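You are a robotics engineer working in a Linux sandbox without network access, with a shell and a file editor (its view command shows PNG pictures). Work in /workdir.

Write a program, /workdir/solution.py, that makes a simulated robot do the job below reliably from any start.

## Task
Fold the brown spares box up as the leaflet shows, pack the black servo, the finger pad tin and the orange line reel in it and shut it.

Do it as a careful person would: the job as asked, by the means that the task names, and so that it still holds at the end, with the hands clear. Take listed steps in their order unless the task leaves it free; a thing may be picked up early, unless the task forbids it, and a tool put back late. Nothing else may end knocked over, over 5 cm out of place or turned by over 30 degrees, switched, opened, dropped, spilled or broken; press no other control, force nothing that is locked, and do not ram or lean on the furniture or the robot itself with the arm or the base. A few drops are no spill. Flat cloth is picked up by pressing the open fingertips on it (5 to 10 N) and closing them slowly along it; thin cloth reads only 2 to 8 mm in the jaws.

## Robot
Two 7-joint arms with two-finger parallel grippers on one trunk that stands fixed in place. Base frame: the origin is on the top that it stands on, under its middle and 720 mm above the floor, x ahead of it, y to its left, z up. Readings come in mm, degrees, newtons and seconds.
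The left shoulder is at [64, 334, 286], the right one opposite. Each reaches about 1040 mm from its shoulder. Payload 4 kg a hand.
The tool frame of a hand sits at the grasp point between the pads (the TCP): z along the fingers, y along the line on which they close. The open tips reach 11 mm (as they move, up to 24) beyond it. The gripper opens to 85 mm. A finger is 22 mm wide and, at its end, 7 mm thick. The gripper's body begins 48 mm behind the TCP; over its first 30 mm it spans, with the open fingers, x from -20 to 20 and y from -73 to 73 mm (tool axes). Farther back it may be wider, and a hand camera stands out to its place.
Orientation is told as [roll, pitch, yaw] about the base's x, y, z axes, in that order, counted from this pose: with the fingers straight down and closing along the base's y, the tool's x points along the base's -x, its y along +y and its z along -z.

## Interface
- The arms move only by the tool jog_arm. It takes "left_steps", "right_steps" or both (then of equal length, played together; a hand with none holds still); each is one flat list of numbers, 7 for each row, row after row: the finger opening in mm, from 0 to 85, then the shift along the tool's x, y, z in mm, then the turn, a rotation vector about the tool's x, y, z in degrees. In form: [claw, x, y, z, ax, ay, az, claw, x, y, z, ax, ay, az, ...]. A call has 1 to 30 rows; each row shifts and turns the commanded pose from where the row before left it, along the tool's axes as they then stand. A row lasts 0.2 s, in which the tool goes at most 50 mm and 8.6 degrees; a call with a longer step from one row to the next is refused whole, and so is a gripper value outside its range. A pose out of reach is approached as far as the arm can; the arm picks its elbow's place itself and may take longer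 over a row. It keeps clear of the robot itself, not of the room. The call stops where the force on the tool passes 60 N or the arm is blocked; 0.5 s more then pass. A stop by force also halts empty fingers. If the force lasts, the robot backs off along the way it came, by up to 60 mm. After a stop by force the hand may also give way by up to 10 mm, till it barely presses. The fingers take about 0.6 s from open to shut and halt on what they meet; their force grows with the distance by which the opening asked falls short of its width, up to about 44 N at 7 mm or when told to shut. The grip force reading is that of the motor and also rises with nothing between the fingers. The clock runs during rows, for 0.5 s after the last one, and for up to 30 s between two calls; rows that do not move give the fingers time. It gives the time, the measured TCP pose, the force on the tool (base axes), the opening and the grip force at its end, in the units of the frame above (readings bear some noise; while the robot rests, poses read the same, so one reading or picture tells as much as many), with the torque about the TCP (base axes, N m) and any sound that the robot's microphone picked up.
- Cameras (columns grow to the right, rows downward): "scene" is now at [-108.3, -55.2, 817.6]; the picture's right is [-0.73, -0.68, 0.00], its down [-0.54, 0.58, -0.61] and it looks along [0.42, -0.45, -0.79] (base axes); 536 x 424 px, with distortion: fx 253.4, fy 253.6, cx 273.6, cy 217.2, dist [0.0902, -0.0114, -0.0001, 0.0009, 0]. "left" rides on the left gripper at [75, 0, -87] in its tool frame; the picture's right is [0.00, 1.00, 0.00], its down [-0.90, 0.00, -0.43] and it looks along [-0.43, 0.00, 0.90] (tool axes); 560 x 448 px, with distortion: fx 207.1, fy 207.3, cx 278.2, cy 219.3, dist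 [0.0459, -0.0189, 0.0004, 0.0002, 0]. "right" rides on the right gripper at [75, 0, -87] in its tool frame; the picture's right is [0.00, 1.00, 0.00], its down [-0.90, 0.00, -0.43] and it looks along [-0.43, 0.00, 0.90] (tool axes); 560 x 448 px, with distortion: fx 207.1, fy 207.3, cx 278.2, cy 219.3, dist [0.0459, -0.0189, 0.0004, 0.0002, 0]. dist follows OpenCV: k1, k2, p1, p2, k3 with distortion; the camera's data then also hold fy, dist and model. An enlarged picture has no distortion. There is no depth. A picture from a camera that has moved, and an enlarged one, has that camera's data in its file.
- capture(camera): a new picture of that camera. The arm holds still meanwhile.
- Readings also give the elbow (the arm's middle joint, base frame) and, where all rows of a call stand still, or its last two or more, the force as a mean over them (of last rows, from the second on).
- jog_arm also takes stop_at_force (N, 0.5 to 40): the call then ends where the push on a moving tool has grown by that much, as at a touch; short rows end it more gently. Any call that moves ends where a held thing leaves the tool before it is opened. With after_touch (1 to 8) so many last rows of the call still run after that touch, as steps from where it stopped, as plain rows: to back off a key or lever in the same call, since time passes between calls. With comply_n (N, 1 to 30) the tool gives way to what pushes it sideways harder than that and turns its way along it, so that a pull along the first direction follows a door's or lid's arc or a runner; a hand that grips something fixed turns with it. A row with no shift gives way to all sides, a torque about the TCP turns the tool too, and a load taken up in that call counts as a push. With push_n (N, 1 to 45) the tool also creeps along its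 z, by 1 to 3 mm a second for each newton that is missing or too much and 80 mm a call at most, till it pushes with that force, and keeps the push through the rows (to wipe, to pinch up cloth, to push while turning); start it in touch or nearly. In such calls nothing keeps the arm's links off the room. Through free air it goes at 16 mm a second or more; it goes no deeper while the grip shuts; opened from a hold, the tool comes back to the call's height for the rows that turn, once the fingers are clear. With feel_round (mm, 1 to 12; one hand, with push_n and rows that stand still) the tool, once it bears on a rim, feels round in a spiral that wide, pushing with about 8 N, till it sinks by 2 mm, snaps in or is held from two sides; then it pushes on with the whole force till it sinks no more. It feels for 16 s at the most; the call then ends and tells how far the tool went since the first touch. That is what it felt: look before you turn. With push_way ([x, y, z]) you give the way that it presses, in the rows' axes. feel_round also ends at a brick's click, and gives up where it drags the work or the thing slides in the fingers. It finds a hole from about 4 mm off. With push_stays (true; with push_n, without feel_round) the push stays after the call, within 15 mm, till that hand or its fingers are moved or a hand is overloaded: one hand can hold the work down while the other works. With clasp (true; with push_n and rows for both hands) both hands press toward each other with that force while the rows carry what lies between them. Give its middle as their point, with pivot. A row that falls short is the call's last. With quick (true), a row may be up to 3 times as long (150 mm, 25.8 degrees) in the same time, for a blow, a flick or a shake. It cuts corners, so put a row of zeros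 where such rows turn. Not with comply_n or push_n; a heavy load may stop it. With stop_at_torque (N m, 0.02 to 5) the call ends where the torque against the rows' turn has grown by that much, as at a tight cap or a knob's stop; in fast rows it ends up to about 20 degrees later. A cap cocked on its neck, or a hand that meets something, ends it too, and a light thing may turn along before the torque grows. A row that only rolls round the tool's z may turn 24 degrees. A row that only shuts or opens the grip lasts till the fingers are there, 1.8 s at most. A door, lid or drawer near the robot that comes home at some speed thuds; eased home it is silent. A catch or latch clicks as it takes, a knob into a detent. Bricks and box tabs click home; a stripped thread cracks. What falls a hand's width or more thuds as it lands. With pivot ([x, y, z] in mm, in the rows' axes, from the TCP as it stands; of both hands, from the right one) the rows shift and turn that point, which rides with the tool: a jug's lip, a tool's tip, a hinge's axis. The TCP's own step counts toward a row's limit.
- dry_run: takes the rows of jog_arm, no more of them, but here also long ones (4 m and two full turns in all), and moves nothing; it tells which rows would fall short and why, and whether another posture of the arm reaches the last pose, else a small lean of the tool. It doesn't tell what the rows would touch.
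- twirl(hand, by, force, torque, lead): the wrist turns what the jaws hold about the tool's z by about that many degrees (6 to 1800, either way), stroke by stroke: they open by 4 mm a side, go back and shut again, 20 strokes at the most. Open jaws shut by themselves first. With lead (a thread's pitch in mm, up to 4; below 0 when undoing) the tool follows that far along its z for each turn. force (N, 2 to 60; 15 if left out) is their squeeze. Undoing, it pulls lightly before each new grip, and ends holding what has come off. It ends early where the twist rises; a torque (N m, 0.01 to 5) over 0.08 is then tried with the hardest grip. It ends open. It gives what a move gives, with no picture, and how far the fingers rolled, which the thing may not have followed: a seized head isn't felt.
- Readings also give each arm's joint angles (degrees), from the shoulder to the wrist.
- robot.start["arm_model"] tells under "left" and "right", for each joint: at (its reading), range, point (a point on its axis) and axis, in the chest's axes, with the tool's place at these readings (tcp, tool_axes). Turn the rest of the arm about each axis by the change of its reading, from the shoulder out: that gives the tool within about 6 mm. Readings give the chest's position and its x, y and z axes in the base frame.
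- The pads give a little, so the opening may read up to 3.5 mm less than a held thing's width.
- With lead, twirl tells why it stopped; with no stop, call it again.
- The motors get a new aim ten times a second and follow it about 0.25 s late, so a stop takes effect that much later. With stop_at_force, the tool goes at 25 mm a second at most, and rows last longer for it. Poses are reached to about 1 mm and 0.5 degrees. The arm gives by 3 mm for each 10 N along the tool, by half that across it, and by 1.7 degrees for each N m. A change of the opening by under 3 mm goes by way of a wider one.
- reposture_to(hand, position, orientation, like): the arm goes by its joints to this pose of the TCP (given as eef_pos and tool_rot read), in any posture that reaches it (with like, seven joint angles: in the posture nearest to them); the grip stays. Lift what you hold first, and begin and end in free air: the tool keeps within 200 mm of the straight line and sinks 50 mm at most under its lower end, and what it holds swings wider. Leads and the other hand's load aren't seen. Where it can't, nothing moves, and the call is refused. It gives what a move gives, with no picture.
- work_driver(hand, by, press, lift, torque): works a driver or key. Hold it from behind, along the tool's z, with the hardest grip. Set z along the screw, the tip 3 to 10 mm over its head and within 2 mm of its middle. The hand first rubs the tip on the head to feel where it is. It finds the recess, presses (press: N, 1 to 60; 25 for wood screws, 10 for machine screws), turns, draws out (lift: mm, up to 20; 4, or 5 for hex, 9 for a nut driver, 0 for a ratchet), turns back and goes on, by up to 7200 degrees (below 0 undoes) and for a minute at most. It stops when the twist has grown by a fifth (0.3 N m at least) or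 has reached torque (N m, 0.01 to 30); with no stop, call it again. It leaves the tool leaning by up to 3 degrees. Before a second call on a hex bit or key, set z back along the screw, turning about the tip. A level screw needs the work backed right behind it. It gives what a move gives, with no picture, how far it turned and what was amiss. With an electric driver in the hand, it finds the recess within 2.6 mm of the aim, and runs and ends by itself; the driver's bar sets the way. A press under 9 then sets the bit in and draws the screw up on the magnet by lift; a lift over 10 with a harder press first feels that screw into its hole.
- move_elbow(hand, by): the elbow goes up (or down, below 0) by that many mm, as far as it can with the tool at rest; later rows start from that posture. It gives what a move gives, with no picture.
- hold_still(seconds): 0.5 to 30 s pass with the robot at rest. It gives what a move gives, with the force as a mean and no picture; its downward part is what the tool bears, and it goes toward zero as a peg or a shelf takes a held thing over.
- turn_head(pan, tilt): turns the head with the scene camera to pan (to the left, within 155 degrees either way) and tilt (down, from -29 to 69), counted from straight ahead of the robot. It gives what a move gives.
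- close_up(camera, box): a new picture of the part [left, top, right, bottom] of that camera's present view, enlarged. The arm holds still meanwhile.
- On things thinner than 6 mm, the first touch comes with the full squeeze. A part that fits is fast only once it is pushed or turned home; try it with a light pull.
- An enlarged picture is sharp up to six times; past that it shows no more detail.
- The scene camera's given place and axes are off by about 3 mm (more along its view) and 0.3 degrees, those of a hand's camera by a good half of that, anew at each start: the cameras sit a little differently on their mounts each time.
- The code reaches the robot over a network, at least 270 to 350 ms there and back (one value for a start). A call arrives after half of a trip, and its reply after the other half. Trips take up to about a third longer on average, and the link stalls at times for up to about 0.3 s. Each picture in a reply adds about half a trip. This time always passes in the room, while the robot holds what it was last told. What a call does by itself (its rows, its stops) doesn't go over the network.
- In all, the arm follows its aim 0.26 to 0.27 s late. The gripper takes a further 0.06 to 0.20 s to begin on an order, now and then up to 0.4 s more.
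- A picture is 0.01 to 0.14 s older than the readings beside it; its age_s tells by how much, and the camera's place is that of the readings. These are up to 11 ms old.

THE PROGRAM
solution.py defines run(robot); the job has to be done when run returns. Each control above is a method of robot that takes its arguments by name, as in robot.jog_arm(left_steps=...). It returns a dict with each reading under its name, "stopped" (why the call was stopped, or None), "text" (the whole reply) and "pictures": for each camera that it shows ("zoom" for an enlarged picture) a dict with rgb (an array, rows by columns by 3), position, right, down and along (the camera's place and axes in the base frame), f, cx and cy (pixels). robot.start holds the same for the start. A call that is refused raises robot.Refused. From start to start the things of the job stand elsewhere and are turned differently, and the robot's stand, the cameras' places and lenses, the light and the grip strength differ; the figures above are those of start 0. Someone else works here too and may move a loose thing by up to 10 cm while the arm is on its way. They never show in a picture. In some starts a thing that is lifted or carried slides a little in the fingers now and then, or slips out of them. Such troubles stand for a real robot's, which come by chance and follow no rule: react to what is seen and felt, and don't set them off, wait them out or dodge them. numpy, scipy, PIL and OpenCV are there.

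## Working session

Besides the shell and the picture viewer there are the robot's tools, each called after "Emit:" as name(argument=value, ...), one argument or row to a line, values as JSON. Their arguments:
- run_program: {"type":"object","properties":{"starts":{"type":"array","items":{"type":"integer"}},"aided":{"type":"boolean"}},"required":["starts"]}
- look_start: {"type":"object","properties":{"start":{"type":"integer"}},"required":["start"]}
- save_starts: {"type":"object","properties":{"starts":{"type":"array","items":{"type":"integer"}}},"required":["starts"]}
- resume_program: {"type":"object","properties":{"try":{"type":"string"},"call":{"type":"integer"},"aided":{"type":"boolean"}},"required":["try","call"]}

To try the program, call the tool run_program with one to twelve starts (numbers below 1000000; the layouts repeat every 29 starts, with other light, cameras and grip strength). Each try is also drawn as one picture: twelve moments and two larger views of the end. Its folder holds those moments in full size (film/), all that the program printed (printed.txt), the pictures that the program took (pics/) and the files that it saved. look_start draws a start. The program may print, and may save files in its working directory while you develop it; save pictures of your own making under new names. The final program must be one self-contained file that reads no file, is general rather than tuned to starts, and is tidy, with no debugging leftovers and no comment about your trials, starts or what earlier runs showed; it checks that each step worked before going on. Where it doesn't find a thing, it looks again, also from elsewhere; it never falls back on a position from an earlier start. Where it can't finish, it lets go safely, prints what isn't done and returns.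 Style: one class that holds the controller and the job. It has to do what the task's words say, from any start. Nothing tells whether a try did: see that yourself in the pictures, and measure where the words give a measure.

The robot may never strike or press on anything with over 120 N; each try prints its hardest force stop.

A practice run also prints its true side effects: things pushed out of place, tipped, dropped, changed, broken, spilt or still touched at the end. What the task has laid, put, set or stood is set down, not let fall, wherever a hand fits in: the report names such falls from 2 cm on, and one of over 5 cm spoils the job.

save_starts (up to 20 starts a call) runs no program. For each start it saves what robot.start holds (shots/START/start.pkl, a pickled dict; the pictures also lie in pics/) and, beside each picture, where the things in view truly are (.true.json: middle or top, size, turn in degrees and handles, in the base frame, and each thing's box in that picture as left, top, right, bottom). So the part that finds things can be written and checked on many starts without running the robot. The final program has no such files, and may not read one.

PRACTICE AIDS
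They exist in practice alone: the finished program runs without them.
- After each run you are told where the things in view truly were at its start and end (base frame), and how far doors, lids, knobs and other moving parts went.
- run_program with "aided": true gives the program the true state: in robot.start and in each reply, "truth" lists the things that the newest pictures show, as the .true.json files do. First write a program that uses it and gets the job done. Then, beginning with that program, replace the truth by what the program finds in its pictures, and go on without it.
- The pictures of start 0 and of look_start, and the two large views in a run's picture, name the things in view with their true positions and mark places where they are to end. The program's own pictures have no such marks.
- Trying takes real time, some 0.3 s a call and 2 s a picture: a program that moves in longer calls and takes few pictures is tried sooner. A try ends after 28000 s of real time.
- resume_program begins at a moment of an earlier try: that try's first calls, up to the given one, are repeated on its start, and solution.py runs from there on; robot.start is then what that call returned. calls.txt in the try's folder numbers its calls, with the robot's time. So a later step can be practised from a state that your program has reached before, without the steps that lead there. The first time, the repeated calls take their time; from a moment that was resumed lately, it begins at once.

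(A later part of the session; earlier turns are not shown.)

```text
truly, at the end (base frame, mm): brown spares box middle [303.0, -374.0, 2.0], turned 55.0 degrees; black servo middle [496.0, -598.0, 25.0], turned -34.0 degrees; brown spares box inside top [302.0, -373.0, 3.0], turned 55.0 degrees; finger pad tin middle [668.0, -126.0, 10.0], turned 4.0 degrees; orange line reel middle [578.0, -702.0, 10.0], turned -123.0 degrees; brown spares box right lid wing middle [166.0, -149.0, 2.0], turned to 0.0 degrees (shut 90.0, open 0.0); leaflet middle [356.0, 37.0, 133.0], turned -44.0 degrees; brown spares box lid middle [108.0, -239.0, 2.0], turned to 0.0 degrees (shut 90.0, open 0.0); brown spares box right back ear middle [262.0, -264.0, 29.0], turned to 83.1 degrees (shut 90.0, open 0.0); brown spares box lid flap middle [17.0, -175.0, 2.0], turned to 0.0 degrees (shut 90.0, open 0.0); brown spares box left front ear middle [342.0, -480.0, 29.0], turned to 90.9 degrees (shut 90.0, open 0.0); brown spares box back wall middle [204.0, -305.0, 2.0], turned to -0.0 degrees (shut 90.0, open 0.0); brown spares box left side middle [250.0, -451.0, 26.0], turned to 83.7 degrees (shut 90.0, open 0.0); brown spares box right side middle [357.0, -296.0, 26.0], turned to 84.4 degrees (shut 90.0, open 0.0); brown spares box inner wall middle [448.0, -474.0, 2.0], turned to -0.0 degrees (shut 90.0, open 0.0); brown spares box left lid wing middle [45.0, -324.0, 2.0], turned to 0.0 degrees (shut 90.0, open 0.0)
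truly, parts that move: brown spares box right side turns from 90 (shut) to 0 (open) degrees: 0 at the start, -0.1 to 160.9 on the way, 84.4 at the end; brown spares box inner wall turns from 90 (shut) to 0 (open) degrees: 0 at the start, 0 to 0 on the way, -0 at the end; brown spares box right front ear turns from 90 (shut) to 0 (open) degrees: -0 at the start, -77.2 to 151.5 on the way, 85.4 at the end; brown spares box wall top turns from 90 (shut) to 0 (open) degrees: -0 at the start, -0 to -0 on the way, 0 at the end; brown spares box front wall turns from 90 (shut) to 0 (open) degrees: -0 at the start, -0 to 0.2 on the way, 0 at the end; brown spares box right back ear turns from 90 (shut) to 0 (open) degrees: 0 at the start, -77.1 to 147.7 on the way, 83.1 at the end; brown spares box left front ear turns from 90 (shut) to 0 (open) degrees: -0 at the start, -76.4 to 160.4 on the way, 90.9 at the end; brown spares box back wall turns from 90 (shut) to 0 (open) degrees: -0 at the start, -0 to 0.3 on the way, -0 at the end
Not finished, as the black servo was not seen. Not folded: left back ear, front wall, right lid wing, left lid wing, lid flap, back wall, lid. Not packed: black servo, finger pad tin, orange line reel.

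start 56: the program ran to its end; ended at 732 s after 318 calls; force stops 0; side effects: none; picture: runs/068_start56/film.png
truly, at the start (base frame, mm): brown spares box middle [275.0, -396.0, 2.0], turned 76.0 degrees; black servo middle [494.0, -643.0, 10.0], turned 160.0 degrees; brown spares box inside top [274.0, -396.0, 3.0], turned 76.0 degrees; finger pad tin middle [543.0, -478.0, 10.0], turned -59.0 degrees; orange line reel middle [586.0, -366.0, 10.0], turned -113.0 degrees; leaflet middle [440.0, -32.0, 133.0], turned -45.0 degrees; brown spares box right front ear middle [421.0, -312.0, 2.0], turned to -0.0 degrees (shut 90.0, open 0.0); brown spares box inner wall middle [447.0, -437.0, 2.0], turned to 0.0 degrees (shut 90.0, open 0.0); brown spares box wall top middle [420.0, -431.0, 2.0], turned to -0.0 degrees (shut 90.0, open 0.0); brown spares box front wall middle [393.0, -424.0, 2.0], turned to -0.0 degrees (shut 90.0, open 0.0); brown spares box right side middle [302.0, -283.0, 2.0], turned to 0.0 degrees (shut 90.0, open 0.0); brown spares box left front ear middle [367.0, -537.0, 2.0], turned to -0.0 degrees (shut 90.0, open 0.0); brown spares box left side middle [248.0, -509.0, 2.0], turned to 0.0 degrees (shut 90.0, open 0.0); brown spares box right back ear middle [185.0, -255.0, 2.0], turned to 0.0 degrees (shut 90.0, open 0.0); brown spares box back wall middle [157.0, -368.0, 2.0], turned to -0.0 degrees (shut 90.0, open 0.0)
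truly, at the end (base frame, mm): brown spares box middle [468.0, -372.0, 2.0], turned 66.0 degrees; leaflet middle [440.0, -32.0, 133.0], turned -45.0 degrees; brown spares box left side middle [430.0, -455.0, 26.0], turned to 89.6 degrees (shut 90.0, open 0.0); brown spares box left lid wing middle [429.0, -447.0, 28.0], turned to 98.0 degrees (shut 90.0, open 0.0); brown spares box lid middle [461.0, -369.0, 48.0], turned to 94.3 degrees (shut 90.0, open 0.0); brown spares box back wall middle [378.0, -332.0, 26.0], turned to 87.6 degrees (shut 90.0, open 0.0); brown spares box wall top middle [553.0, -410.0, 51.0], turned to 89.8 degrees (shut 90.0, open 0.0); brown spares box inner wall middle [549.0, -408.0, 26.0], turned to 89.3 degrees (shut 90.0, open 0.0); brown spares box front wall middle [556.0, -411.0, 26.0], turned to 89.4 degrees (shut 90.0, open 0.0)
truly, parts that move: brown spares box right front ear turns from 90 (shut) to 0 (open) degrees: -0 at the start, -60.8 to 147.9 on the way, 89.6 at the end; brown spares box inner wall turns from 90 (shut) to 0 (open) degrees: 0 at the start, 0 to 110 on the way, 89.3 at the end; brown spares box wall top turns from 90 (shut) to 0 (open) degrees: -0 at the start, -0 to 96.9 on the way, 89.8 at the end; brown spares box front wall turns from 90 (shut) to 0 (open) degrees: -0 at the start, -0.1 to 90.7 on the way, 89.4 at the end; brown spares box right side turns from 90 (shut) to 0 (open) degrees: 0 at the start, 0 to 155.5 on the way, 89.6 at the end; brown spares box left front ear turns from 90 (shut) to 0 (open) degrees: -0 at the start, -78 to 150.4 on the way, 89.6 at the end; brown spares box left side turns from 90 (shut) to 0 (open) degrees: 0 at the start, 0 to 161.1 on the way, 89.6 at the end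; brown spares box right back ear turns from 90 (shut) to 0 (open) degrees: 0 at the start, -52.4 to 153.3 on the way, 89.4 at the end
The box is folded, packed and shut.

start 57: the program ran to its end; ended at 705 s after 312 calls; force stops 0; side effects: none; picture: runs/068_start57/film.png
truly, at the start (base frame, mm): brown spares box middle [271.0, -289.0, 2.0], turned 51.0 degrees; black servo middle [452.0, -433.0, 10.0], turned -166.0 degrees; brown spares box inside top [270.0, -288.0, 3.0], turned 51.0 degrees; finger pad tin middle [336.0, -542.0, 10.0], turned 69.0 degrees; orange line reel middle [517.0, -495.0, 10.0], turned -101.0 degrees; brown spares box right front ear middle [439.0, -275.0, 2.0], turned to -0.0 degrees (shut 90.0, open 0.0); leaflet middle [411.0, -31.0, 133.0], turned -49.0 degrees; brown spares box inner wall middle [409.0, -399.0, 2.0], turned to 0.0 degrees (shut 90.0, open 0.0); brown spares box wall top middle [388.0, -382.0, 2.0], turned to -0.0 degrees (shut 90.0, open 0.0); brown spares box front wall middle [366.0, -365.0, 2.0], turned to -0.0 degrees (shut 90.0, open 0.0); brown spares box right side middle [344.0, -198.0, 2.0], turned to 0.0 degrees (shut 90.0, open 0.0); brown spares box left front ear middle [295.0, -456.0, 2.0], turned to -0.0 degrees (shut 90.0, open 0.0); brown spares box right back ear middle [249.0, -123.0, 2.0], turned to 0.0 degrees (shut 90.0, open 0.0); brown spares box left side middle [199.0, -380.0, 2.0], turned to 0.0 degrees (shut 90.0, open 0.0); brown spares box right lid wing middle [149.0, -56.0, 2.0], turned to 0.0 degrees (shut 90.0, open 0.0); brown spares box back wall middle [176.0, -214.0, 2.0], turned to -0.0 degrees (shut 90.0, open 0.0)
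truly, at the end (base frame, mm): brown spares box middle [442.0, -382.0, 2.0], turned 64.0 degrees; leaflet middle [411.0, -31.0, 133.0], turned -49.0 degrees; brown spares box left side middle [402.0, -464.0, 26.0], turned to 89.5 degrees (shut 90.0, open 0.0); brown spares box lid middle [436.0, -379.0, 48.0], turned to 94.0 degrees (shut 90.0, open 0.0); brown spares box wall top middle [526.0, -423.0, 51.0], turned to 88.8 degrees (shut 90.0, open 0.0); brown spares box lid flap middle [519.0, -420.0, 25.0], turned to 85.7 degrees (shut 90.0, open 0.0); brown spares box inner wall middle [523.0, -422.0, 27.0], turned to 90.4 degrees (shut 90.0, open 0.0); brown spares box front wall middle [529.0, -425.0, 26.0], turned to 89.4 degrees (shut 90.0, open 0.0); brown spares box back wall middle [355.0, -339.0, 26.0], turned to 87.6 degrees (shut 90.0, open 0.0)
truly, parts that move: brown spares box right front ear turns from 90 (shut) to 0 (open) degrees: -0 at the start, -78 to 149.6 on the way, 89.6 at the end; brown spares box inner wall turns from 90 (shut) to 0 (open) degrees: 0 at the start, 0 to 109.7 on the way, 90.4 at the end; brown spares box wall top turns from 90 (shut) to 0 (open) degrees: -0 at the start, -0 to 96.4 on the way, 88.8 at the end; brown spares box front wall turns from 90 (shut) to 0 (open) degrees: -0 at the start, -0.1 to 91 on the way, 89.4 at the end; brown spares box right side turns from 90 (shut) to 0 (open) degrees: 0 at the start, 0 to 161.1 on the way, 89.5 at the end; brown spares box left front ear turns from 90 (shut) to 0 (open) degrees: -0 at the start, -77.4 to 154.3 on the way, 89.6 at the end; brown spares box right back ear turns from 90 (shut) to 0 (open) degrees: 0 at the start, -78 to 149.4 on the way, 89.4 at the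 end; brown spares box left side turns from 90 (shut) to 0 (open) degrees: 0 at the start, 0 to 160.9 on the way, 89.5 at the end
The box is folded, packed and shut.

start 29: the program ran to its end; ended at 1522 s after 988 calls; force stops 0; side effects: kit reel on the floor; picture: runs/068_start29/film.png
truly, at the start (base frame, mm): brown spares box middle [274.0, -395.0, 2.0], turned 76.0 degrees; black servo middle [477.0, -571.0, 10.0], turned -32.0 degrees; brown spares box inside top [272.0, -394.0, 3.0], turned 76.0 degrees; finger pad tin middle [426.0, -644.0, 10.0], turned 170.0 degrees; orange line reel middle [608.0, -422.0, 10.0], turned 155.0 degrees; leaflet middle [529.0, -107.0, 133.0], turned -44.0 degrees; brown spares box left side middle [247.0, -507.0, 2.0], turned to 0.0 degrees (shut 90.0, open 0.0); brown spares box left front ear middle [366.0, -536.0, 2.0], turned to -0.0 degrees (shut 90.0, open 0.0); brown spares box left back ear middle [130.0, -479.0, 2.0], turned to 0.0 degrees (shut 90.0, open 0.0); brown spares box right side middle [301.0, -282.0, 2.0], turned to 0.0 degrees (shut 90.0, open 0.0); brown spares box right front ear middle [420.0, -311.0, 2.0], turned to -0.0 degrees (shut 90.0, open 0.0); brown spares box right back ear middle [184.0, -253.0, 2.0], turned to 0.0 degrees (shut 90.0, open 0.0)
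truly, at the end (base frame, mm): brown spares box middle [302.0, -374.0, 2.0], turned 77.0 degrees; black servo middle [519.0, -699.0, 10.0], turned -32.0 degrees; brown spares box inside top [300.0, -374.0, 3.0], turned 77.0 degrees; finger pad tin middle [640.0, -731.0, 10.0], turned 149.0 degrees; brown spares box right lid wing middle [90.0, -218.0, 2.0], turned to 0.0 degrees (shut 90.0, open 0.0); brown spares box left side middle [282.0, -466.0, 26.0], turned to 84.5 degrees (shut 90.0, open 0.0); brown spares box left front ear middle [380.0, -458.0, 29.0], turned to 86.8 degrees (shut 90.0, open 0.0); brown spares box right back ear middle [222.0, -288.0, 29.0], turned to 83.0 degrees (shut 90.0, open 0.0); brown spares box left back ear middle [166.0, -457.0, 24.0], turned to -37.5 degrees (shut 90.0, open 0.0); brown spares box right side middle [323.0, -282.0, 26.0], turned to 84.4 degrees (shut 90.0, open 0.0); brown spares box lid middle [70.0, -322.0, 2.0], turned to -0.0 degrees (shut 90.0, open 0.0); leaflet middle [529.0, -107.0, 133.0], turned -44.0 degrees; brown spares box front wall middle [420.0, -401.0, 2.0], turned to 0.1 degrees (shut 90.0, open 0.0); brown spares box wall top middle [448.0, -407.0, 2.0], turned to -0.0 degrees (shut 90.0, open 0.0); brown spares box back wall middle [184.0, -348.0, 2.0], turned to 0.0 degrees (shut 90.0, open 0.0); brown spares box inner wall middle [474.0, -413.0, 2.0], turned to -0.0 degrees (shut 90.0, open 0.0)
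truly, parts that move: brown spares box left side turns from 90 (shut) to 0 (open) degrees: 0 at the start, -0.1 to 161.1 on the way, 84.5 at the end; brown spares box left front ear turns from 90 (shut) to 0 (open) degrees: -0 at the start, -78 to 154 on the way, 86.8 at the end; brown spares box left back ear turns from 90 (shut) to 0 (open) degrees: 0 at the start, -77.9 to 0.2 on the way, -37.5 at the end; brown spares box right side turns from 90 (shut) to 0 (open) degrees: 0 at the start, 0 to 160.6 on the way, 84.4 at the end; brown spares box right front ear turns from 90 (shut) to 0 (open) degrees: -0 at the start, -76.4 to 155.6 on the way, 87.9 at the end; brown spares box right back ear turns from 90 (shut) to 0 (open) degrees: 0 at the start, -76.4 to 147.6 on the way, 83 at the end; brown spares box wall top turns from 90 (shut) to 0 (open) degrees: -0 at the start, -0 to -0 on the way, -0 at the end; brown spares box inner wall turns from 90 (shut) to 0 (open) degrees: 0 at the start, 0 to 0 on the way, -0 at the end
Not finished, as the orange line reel was not seen. Not folded: left back ear, front wall, right lid wing, left lid wing, lid flap, back wall, lid. Not packed: black servo, finger pad tin, orange line reel.

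start 55: the program ran to its end; ended at 792 s after 339 calls; force stops 0; side effects: none; picture: runs/068_start55/film.png
truly, at the start (base frame, mm): brown spares box middle [306.0, -320.0, 2.0], turned 54.0 degrees; black servo middle [420.0, -565.0, 10.0], turned -48.0 degrees; brown spares box inside top [305.0, -319.0, 3.0], turned 54.0 degrees; finger pad tin middle [281.0, -540.0, 10.0], turned -85.0 degrees; orange line reel middle [494.0, -511.0, 10.0], turned 144.0 degrees; leaflet middle [470.0, -71.0, 133.0], turned -45.0 degrees; brown spares box right front ear middle [473.0, -297.0, 2.0], turned to -0.0 degrees (shut 90.0, open 0.0); brown spares box inner wall middle [450.0, -423.0, 2.0], turned to 0.0 degrees (shut 90.0, open 0.0); brown spares box wall top middle [427.0, -407.0, 2.0], turned to -0.0 degrees (shut 90.0, open 0.0); brown spares box front wall middle [405.0, -390.0, 2.0], turned to -0.0 degrees (shut 90.0, open 0.0); brown spares box right side middle [374.0, -225.0, 2.0], turned to 0.0 degrees (shut 90.0, open 0.0); brown spares box right back ear middle [276.0, -155.0, 2.0], turned to 0.0 degrees (shut 90.0, open 0.0); brown spares box left front ear middle [338.0, -485.0, 2.0], turned to -0.0 degrees (shut 90.0, open 0.0); brown spares box right lid wing middle [173.0, -93.0, 2.0], turned to 0.0 degrees (shut 90.0, open 0.0); brown spares box left side middle [238.0, -414.0, 2.0], turned to 0.0 degrees (shut 90.0, open 0.0); brown spares box back wall middle [208.0, -249.0, 2.0], turned to -0.0 degrees (shut 90.0, open 0.0)
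truly, at the end (base frame, mm): brown spares box left side middle [412.0, -467.0, 26.0], turned to 89.6 degrees (shut 90.0, open 0.0); leaflet middle [470.0, -71.0, 133.0], turned -45.0 degrees; brown spares box lid middle [451.0, -384.0, 47.0], turned to 94.5 degrees (shut 90.0, open 0.0); brown spares box back wall middle [372.0, -339.0, 26.0], turned to 87.6 degrees (shut 90.0, open 0.0); brown spares box wall top middle [538.0, -434.0, 51.0], turned to 86.0 degrees (shut 90.0, open 0.0); brown spares box inner wall middle [535.0, -432.0, 27.0], turned to 93.2 degrees (shut 90.0, open 0.0)
truly, parts that move: brown spares box right front ear turns from 90 (shut) to 0 (open) degrees: -0 at the start, -77.9 to 151 on the way, 89.6 at the end; brown spares box inner wall turns from 90 (shut) to 0 (open) degrees: 0 at the start, 0 to 108.8 on the way, 93.2 at the end; brown spares box wall top turns from 90 (shut) to 0 (open) degrees: -0 at the start, -0 to 95.2 on the way, 86 at the end; brown spares box front wall turns from 90 (shut) to 0 (open) degrees: -0 at the start, -0.1 to 90.8 on the way, 89.4 at the end; brown spares box right side turns from 90 (shut) to 0 (open) degrees: 0 at the start, 0 to 161 on the way, 89.6 at the end; brown spares box right back ear turns from 90 (shut) to 0 (open) degrees: 0 at the start, -77.9 to 150.1 on the way, 89.4 at the end; brown spares box left front ear turns from 90 (shut) to 0 (open) degrees: -0 at the start, -78.4 to 172 on the way, 89.6 at the end; brown spares box right lid wing turns from 90 (shut) to 0 (open) degrees: 0 at the start, 0 to 172 on the way, 98.7 at the end
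The box is folded, packed and shut.

start 38: the program ran to its end; ended at 823 s after 353 calls; force stops 0; side effects: none; picture: runs/068_start38/film.png
truly, at the start (base frame, mm): brown spares box middle [156.0, 147.0, 2.0], turned 4.0 degrees; black servo middle [157.0, -128.0, 10.0], turned 74.0 degrees; brown spares box inside top [156.0, 148.0, 3.0], turned 4.0 degrees; finger pad tin middle [223.0, -304.0, 10.0], turned 34.0 degrees; orange line reel middle [295.0, -130.0, 10.0], turned -84.0 degrees; leaflet middle [506.0, 189.0, 133.0], turned -93.0 degrees; brown spares box right front ear middle [280.0, 32.0, 2.0], turned to -0.0 degrees (shut 90.0, open 0.0); brown spares box right side middle [272.0, 154.0, 2.0], turned to 0.0 degrees (shut 90.0, open 0.0); brown spares box wall top middle [166.0, -2.0, 2.0], turned to -0.0 degrees (shut 90.0, open 0.0); brown spares box front wall middle [164.0, 26.0, 2.0], turned to -0.0 degrees (shut 90.0, open 0.0); brown spares box inner wall middle [167.0, -30.0, 2.0], turned to 0.0 degrees (shut 90.0, open 0.0); brown spares box right back ear middle [264.0, 274.0, 2.0], turned to 0.0 degrees (shut 90.0, open 0.0)
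truly, at the end (base frame, mm): brown spares box back wall middle [246.0, 281.0, 26.0], turned to 90.0 degrees (shut 90.0, open 0.0); leaflet middle [506.0, 189.0, 133.0], turned -93.0 degrees; brown spares box right side middle [335.0, 182.0, 26.0], turned to 89.3 degrees (shut 90.0, open 0.0); brown spares box lid middle [244.0, 189.0, 48.0], turned to 91.5 degrees (shut 90.0, open 0.0); brown spares box left lid wing middle [159.0, 189.0, 29.0], turned to 98.4 degrees (shut 90.0, open 0.0); brown spares box left side middle [152.0, 187.0, 26.0], turned to 89.3 degrees (shut 90.0, open 0.0)
truly, parts that move: brown spares box right front ear turns from 90 (shut) to 0 (open) degrees: -0 at the start, -78.5 to 151.4 on the way, 89.6 at the end; brown spares box right side turns from 90 (shut) to 0 (open) degrees: 0 at the start, 0 to 161.2 on the way, 89.3 at the end; brown spares box wall top turns from 90 (shut) to 0 (open) degrees: -0 at the start, -0 to 97.1 on the way, 85.1 at the end; brown spares box front wall turns from 90 (shut) to 0 (open) degrees: -0 at the start, -0.1 to 90.9 on the way, 89.4 at the end; brown spares box inner wall turns from 90 (shut) to 0 (open) degrees: 0 at the start, 0 to 110.5 on the way, 94 at the end; brown spares box right back ear turns from 90 (shut) to 0 (open) degrees: 0 at the start, -78.5 to 154.9 on the way, 89.6 at the end; brown spares box left front ear turns from 90 (shut) to 0 (open) degrees: -0 at the start, -78.3 to 149.2 on the way, 89.6 at the end; brown spares box left side turns from 90 (shut) to 0 (open) degrees: 0 at the start, 0 to 161.1 on the way, 89.3 at the end
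The box is folded, packed and shut.

start 51: the program ran to its end; ended at 715 s after 305 calls; force stops 0; side effects: none; picture: runs/068_start51/film.png
truly, at the start (base frame, mm): brown spares box middle [302.0, -366.0, 2.0], turned 64.0 degrees; black servo middle [438.0, -623.0, 10.0], turned 22.0 degrees; brown spares box inside top [300.0, -366.0, 3.0], turned 64.0 degrees; finger pad tin middle [540.0, -514.0, 10.0], turned -79.0 degrees; orange line reel middle [651.0, -454.0, 10.0], turned 101.0 degrees; brown spares box right front ear middle [463.0, -317.0, 2.0], turned to -0.0 degrees (shut 90.0, open 0.0); leaflet middle [569.0, -141.0, 133.0], turned -48.0 degrees; brown spares box wall top middle [436.0, -433.0, 2.0], turned to -0.0 degrees (shut 90.0, open 0.0); brown spares box inner wall middle [460.0, -445.0, 2.0], turned to 0.0 degrees (shut 90.0, open 0.0); brown spares box front wall middle [411.0, -420.0, 2.0], turned to -0.0 degrees (shut 90.0, open 0.0); brown spares box right side middle [354.0, -262.0, 2.0], turned to 0.0 degrees (shut 90.0, open 0.0); brown spares box left front ear middle [360.0, -525.0, 2.0], turned to -0.0 degrees (shut 90.0, open 0.0); brown spares box left side middle [250.0, -470.0, 2.0], turned to 0.0 degrees (shut 90.0, open 0.0); brown spares box right back ear middle [245.0, -209.0, 2.0], turned to 0.0 degrees (shut 90.0, open 0.0); brown spares box back wall middle [193.0, -312.0, 2.0], turned to -0.0 degrees (shut 90.0, open 0.0)
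truly, at the end (base frame, mm): brown spares box middle [257.0, -373.0, 2.0], turned 12.0 degrees; brown spares box wall top middle [275.0, -465.0, 51.0], turned to 88.6 degrees (shut 90.0, open 0.0); brown spares box front wall middle [276.0, -468.0, 26.0], turned to 89.4 degrees (shut 90.0, open 0.0); brown spares box inner wall middle [275.0, -461.0, 27.0], turned to 90.6 degrees (shut 90.0, open 0.0); brown spares box lid flap middle [274.0, -457.0, 29.0], turned to 86.7 degrees (shut 90.0, open 0.0); brown spares box back wall middle [237.0, -278.0, 26.0], turned to 87.5 degrees (shut 90.0, open 0.0); brown spares box right side middle [346.0, -355.0, 26.0], turned to 89.4 degrees (shut 90.0, open 0.0); brown spares box lid middle [255.0, -366.0, 50.0], turned to 93.0 degrees (shut 90.0, open 0.0); brown spares box left side middle [167.0, -392.0, 26.0], turned to 89.3 degrees (shut 90.0, open 0.0); leaflet middle [569.0, -141.0, 133.0], turned -48.0 degrees
truly, parts that move: brown spares box right front ear turns from 90 (shut) to 0 (open) degrees: -0 at the start, -77.1 to 160.7 on the way, 89.6 at the end; brown spares box wall top turns from 90 (shut) to 0 (open) degrees: -0 at the start, -0 to 96.6 on the way, 88.6 at the end; brown spares box inner wall turns from 90 (shut) to 0 (open) degrees: 0 at the start, 0 to 108.2 on the way, 90.6 at the end; brown spares box front wall turns from 90 (shut) to 0 (open) degrees: -0 at the start, -0.1 to 90.8 on the way, 89.4 at the end; brown spares box right side turns from 90 (shut) to 0 (open) degrees: 0 at the start, -0.1 to 160.8 on the way, 89.4 at the end; brown spares box left front ear turns from 90 (shut) to 0 (open) degrees: -0 at the start, -77.8 to 157.1 on the way, 89.6 at the end; brown spares box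 left side turns from 90 (shut) to 0 (open) degrees: 0 at the start, 0 to 161 on the way, 89.3 at the end; brown spares box right back ear turns from 90 (shut) to 0 (open) degrees: 0 at the start, -77.1 to 151.9 on the way, 89.4 at the end
The box is folded, packed and shut.

start 54: the program ran to its end; ended at 955 s after 378 calls; force stops 0; side effects: none; picture: runs/068_start54/film.png
truly, at the start (base frame, mm): brown spares box middle [54.0, -174.0, 2.0], turned -1.0 degrees; black servo middle [-1.0, -428.0, 10.0], turned -11.0 degrees; brown spares box inside top [54.0, -172.0, 3.0], turned -1.0 degrees; finger pad tin middle [203.0, -419.0, 10.0], turned 81.0 degrees; orange line reel middle [311.0, -499.0, 10.0], turned 159.0 degrees; leaflet middle [422.0, -210.0, 133.0], turned -89.0 degrees; brown spares box right back ear middle [171.0, -55.0, 2.0], turned to 0.0 degrees (shut 90.0, open 0.0); brown spares box right lid wing middle [163.0, 65.0, 2.0], turned to 0.0 degrees (shut 90.0, open 0.0); brown spares box right side middle [170.0, -175.0, 2.0], turned to 0.0 degrees (shut 90.0, open 0.0); brown spares box back wall middle [55.0, -53.0, 2.0], turned to -0.0 degrees (shut 90.0, open 0.0); brown spares box lid middle [57.0, 63.0, 2.0], turned to 0.0 degrees (shut 90.0, open 0.0); brown spares box right front ear middle [168.0, -298.0, 2.0], turned to -0.0 degrees (shut 90.0, open 0.0)
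truly, at the end (base frame, mm): brown spares box middle [206.0, -33.0, 2.0], turned 1.0 degrees; black servo middle [194.0, 15.0, 13.0], turned 107.0 degrees; brown spares box inside top [206.0, -32.0, 3.0], turned 1.0 degrees; finger pad tin middle [173.0, -37.0, 13.0], turned 169.0 degrees; orange line reel middle [243.0, -40.0, 13.0], turned 77.0 degrees; brown spares box right lid wing middle [288.0, 56.0, 127.0], turned to 98.7 degrees (shut 90.0, open 0.0); brown spares box lid middle [203.0, 73.0, 128.0], turned to 53.1 degrees (shut 90.0, open 0.0); brown spares box right back ear middle [268.0, 63.0, 26.0], turned to 86.9 degrees (shut 90.0, open 0.0); leaflet middle [422.0, -210.0, 133.0], turned -89.0 degrees; brown spares box back wall middle [203.0, 79.0, 21.0], turned to 50.4 degrees (shut 90.0, open 0.0); brown spares box lid flap middle [204.0, 42.0, 235.0], turned to 14.8 degrees (shut 90.0, open 0.0); brown spares box left lid wing middle [120.0, 52.0, 127.0], turned to 98.7 degrees (shut 90.0, open 0.0); brown spares box right side middle [297.0, -31.0, 26.0], turned to 89.6 degrees (shut 90.0, open 0.0); brown spares box left back ear middle [85.0, 65.0, 25.0], turned to -74.0 degrees (shut 90.0, open 0.0); brown spares box wall top middle [208.0, -127.0, 51.0], turned to 84.2 degrees (shut 90.0, open 0.0); brown spares box front wall middle [208.0, -130.0, 26.0], turned to 89.4 degrees (shut 90.0, open 0.0)
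truly, parts that move: brown spares box right back ear turns from 90 (shut) to 0 (open) degrees: 0 at the start, -77.9 to 153.3 on the way, 86.9 at the end; brown spares box right lid wing turns from 90 (shut) to 0 (open) degrees: 0 at the start, 0 to 172 on the way, 98.7 at the end; brown spares box right side turns from 90 (shut) to 0 (open) degrees: 0 at the start, -0.1 to 161.1 on the way, 89.6 at the end; brown spares box back wall turns from 90 (shut) to 0 (open) degrees: -0 at the start, -1.4 to 90.9 on the way, 50.4 at the end; brown spares box lid turns from 90 (shut) to 0 (open) degrees: 0 at the start, -8.6 to 88.9 on the way, 53.1 at the end; brown spares box right front ear turns from 90 (shut) to 0 (open) degrees: -0 at the start, -78 to 153.5 on the way, 89.6 at the end; brown spares box inner wall turns from 90 (shut) to 0 (open) degrees: 0 at the start, 0 to 108.9 on the way, 94.9 at the end; brown spares box wall top turns from 90 (shut) to 0 (open) degrees: -0 at the start, -0 to 97 on the way, 84.2 at the end
The box is folded, packed and shut.

start 42: the program ran to its end; ended at 915 s after 360 calls; force stops 0; side effects: none; picture: runs/068_start42/film.png
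truly, at the start (base frame, mm): brown spares box middle [192.0, 140.0, 2.0], turned -19.0 degrees; black servo middle [44.0, -211.0, 10.0], turned -23.0 degrees; brown spares box inside top [193.0, 142.0, 3.0], turned -19.0 degrees; finger pad tin middle [143.0, -237.0, 10.0], turned 167.0 degrees; orange line reel middle [378.0, -135.0, 10.0], turned -105.0 degrees; leaflet middle [509.0, 190.0, 133.0], turned -90.0 degrees; brown spares box right side middle [302.0, 103.0, 2.0], turned to 0.0 degrees (shut 90.0, open 0.0); brown spares box right back ear middle [341.0, 217.0, 2.0], turned to 0.0 degrees (shut 90.0, open 0.0); brown spares box right front ear middle [263.0, -13.0, 2.0], turned to -0.0 degrees (shut 90.0, open 0.0); brown spares box right lid wing middle [371.0, 334.0, 2.0], turned to 0.0 degrees (shut 90.0, open 0.0); brown spares box back wall middle [232.0, 255.0, 2.0], turned to -0.0 degrees (shut 90.0, open 0.0); brown spares box front wall middle [153.0, 26.0, 2.0], turned to -0.0 degrees (shut 90.0, open 0.0); brown spares box lid middle [269.0, 365.0, 2.0], turned to 0.0 degrees (shut 90.0, open 0.0); brown spares box wall top middle [144.0, -1.0, 2.0], turned to -0.0 degrees (shut 90.0, open 0.0); brown spares box inner wall middle [135.0, -27.0, 2.0], turned to 0.0 degrees (shut 90.0, open 0.0); brown spares box left side middle [82.0, 178.0, 2.0], turned to 0.0 degrees (shut 90.0, open 0.0)
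truly, at the end (base frame, mm): brown spares box wall top middle [396.0, -305.0, 51.0], turned to 88.9 degrees (shut 90.0, open 0.0); brown spares box front wall middle [397.0, -308.0, 26.0], turned to 89.4 degrees (shut 90.0, open 0.0); brown spares box inner wall middle [395.0, -302.0, 27.0], turned to 90.3 degrees (shut 90.0, open 0.0); brown spares box lid flap middle [394.0, -297.0, 24.0], turned to 85.2 degrees (shut 90.0, open 0.0); leaflet middle [509.0, 190.0, 133.0], turned -90.0 degrees; brown spares box lid middle [363.0, -210.0, 47.0], turned to 94.5 degrees (shut 90.0, open 0.0); brown spares box right side middle [451.0, -187.0, 26.0], turned to 91.5 degrees (shut 90.0, open 0.0); brown spares box right lid wing middle [443.0, -185.0, 28.0], turned to 99.3 degrees (shut 90.0, open 0.0); brown spares box left side middle [279.0, -247.0, 26.0], turned to 89.6 degrees (shut 90.0, open 0.0); brown spares box back wall middle [333.0, -125.0, 26.0], turned to 87.6 degrees (shut 90.0, open 0.0)
truly, parts that move: brown spares box right side turns from 90 (shut) to 0 (open) degrees: 0 at the start, 0 to 161 on the way, 91.5 at the end; brown spares box right back ear turns from 90 (shut) to 0 (open) degrees: 0 at the start, -77.9 to 148.7 on the way, 89.5 at the end; brown spares box right front ear turns from 90 (shut) to 0 (open) degrees: -0 at the start, -77.9 to 152.4 on the way, 89.6 at the end; brown spares box right lid wing turns from 90 (shut) to 0 (open) degrees: 0 at the start, 0 to 172 on the way, 99.3 at the end; brown spares box back wall turns from 90 (shut) to 0 (open) degrees: -0 at the start, -0.3 to 90.5 on the way, 87.6 at the end; brown spares box front wall turns from 90 (shut) to 0 (open) degrees: -0 at the start, -0.1 to 90.7 on the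 way, 89.4 at the end; brown spares box lid turns from 90 (shut) to 0 (open) degrees: 0 at the start, -7.3 to 94.6 on the way, 94.5 at the end; brown spares box wall top turns from 90 (shut) to 0 (open) degrees: -0 at the start, -0 to 96.6 on the way, 88.9 at the end
The box is folded, packed and shut.
```

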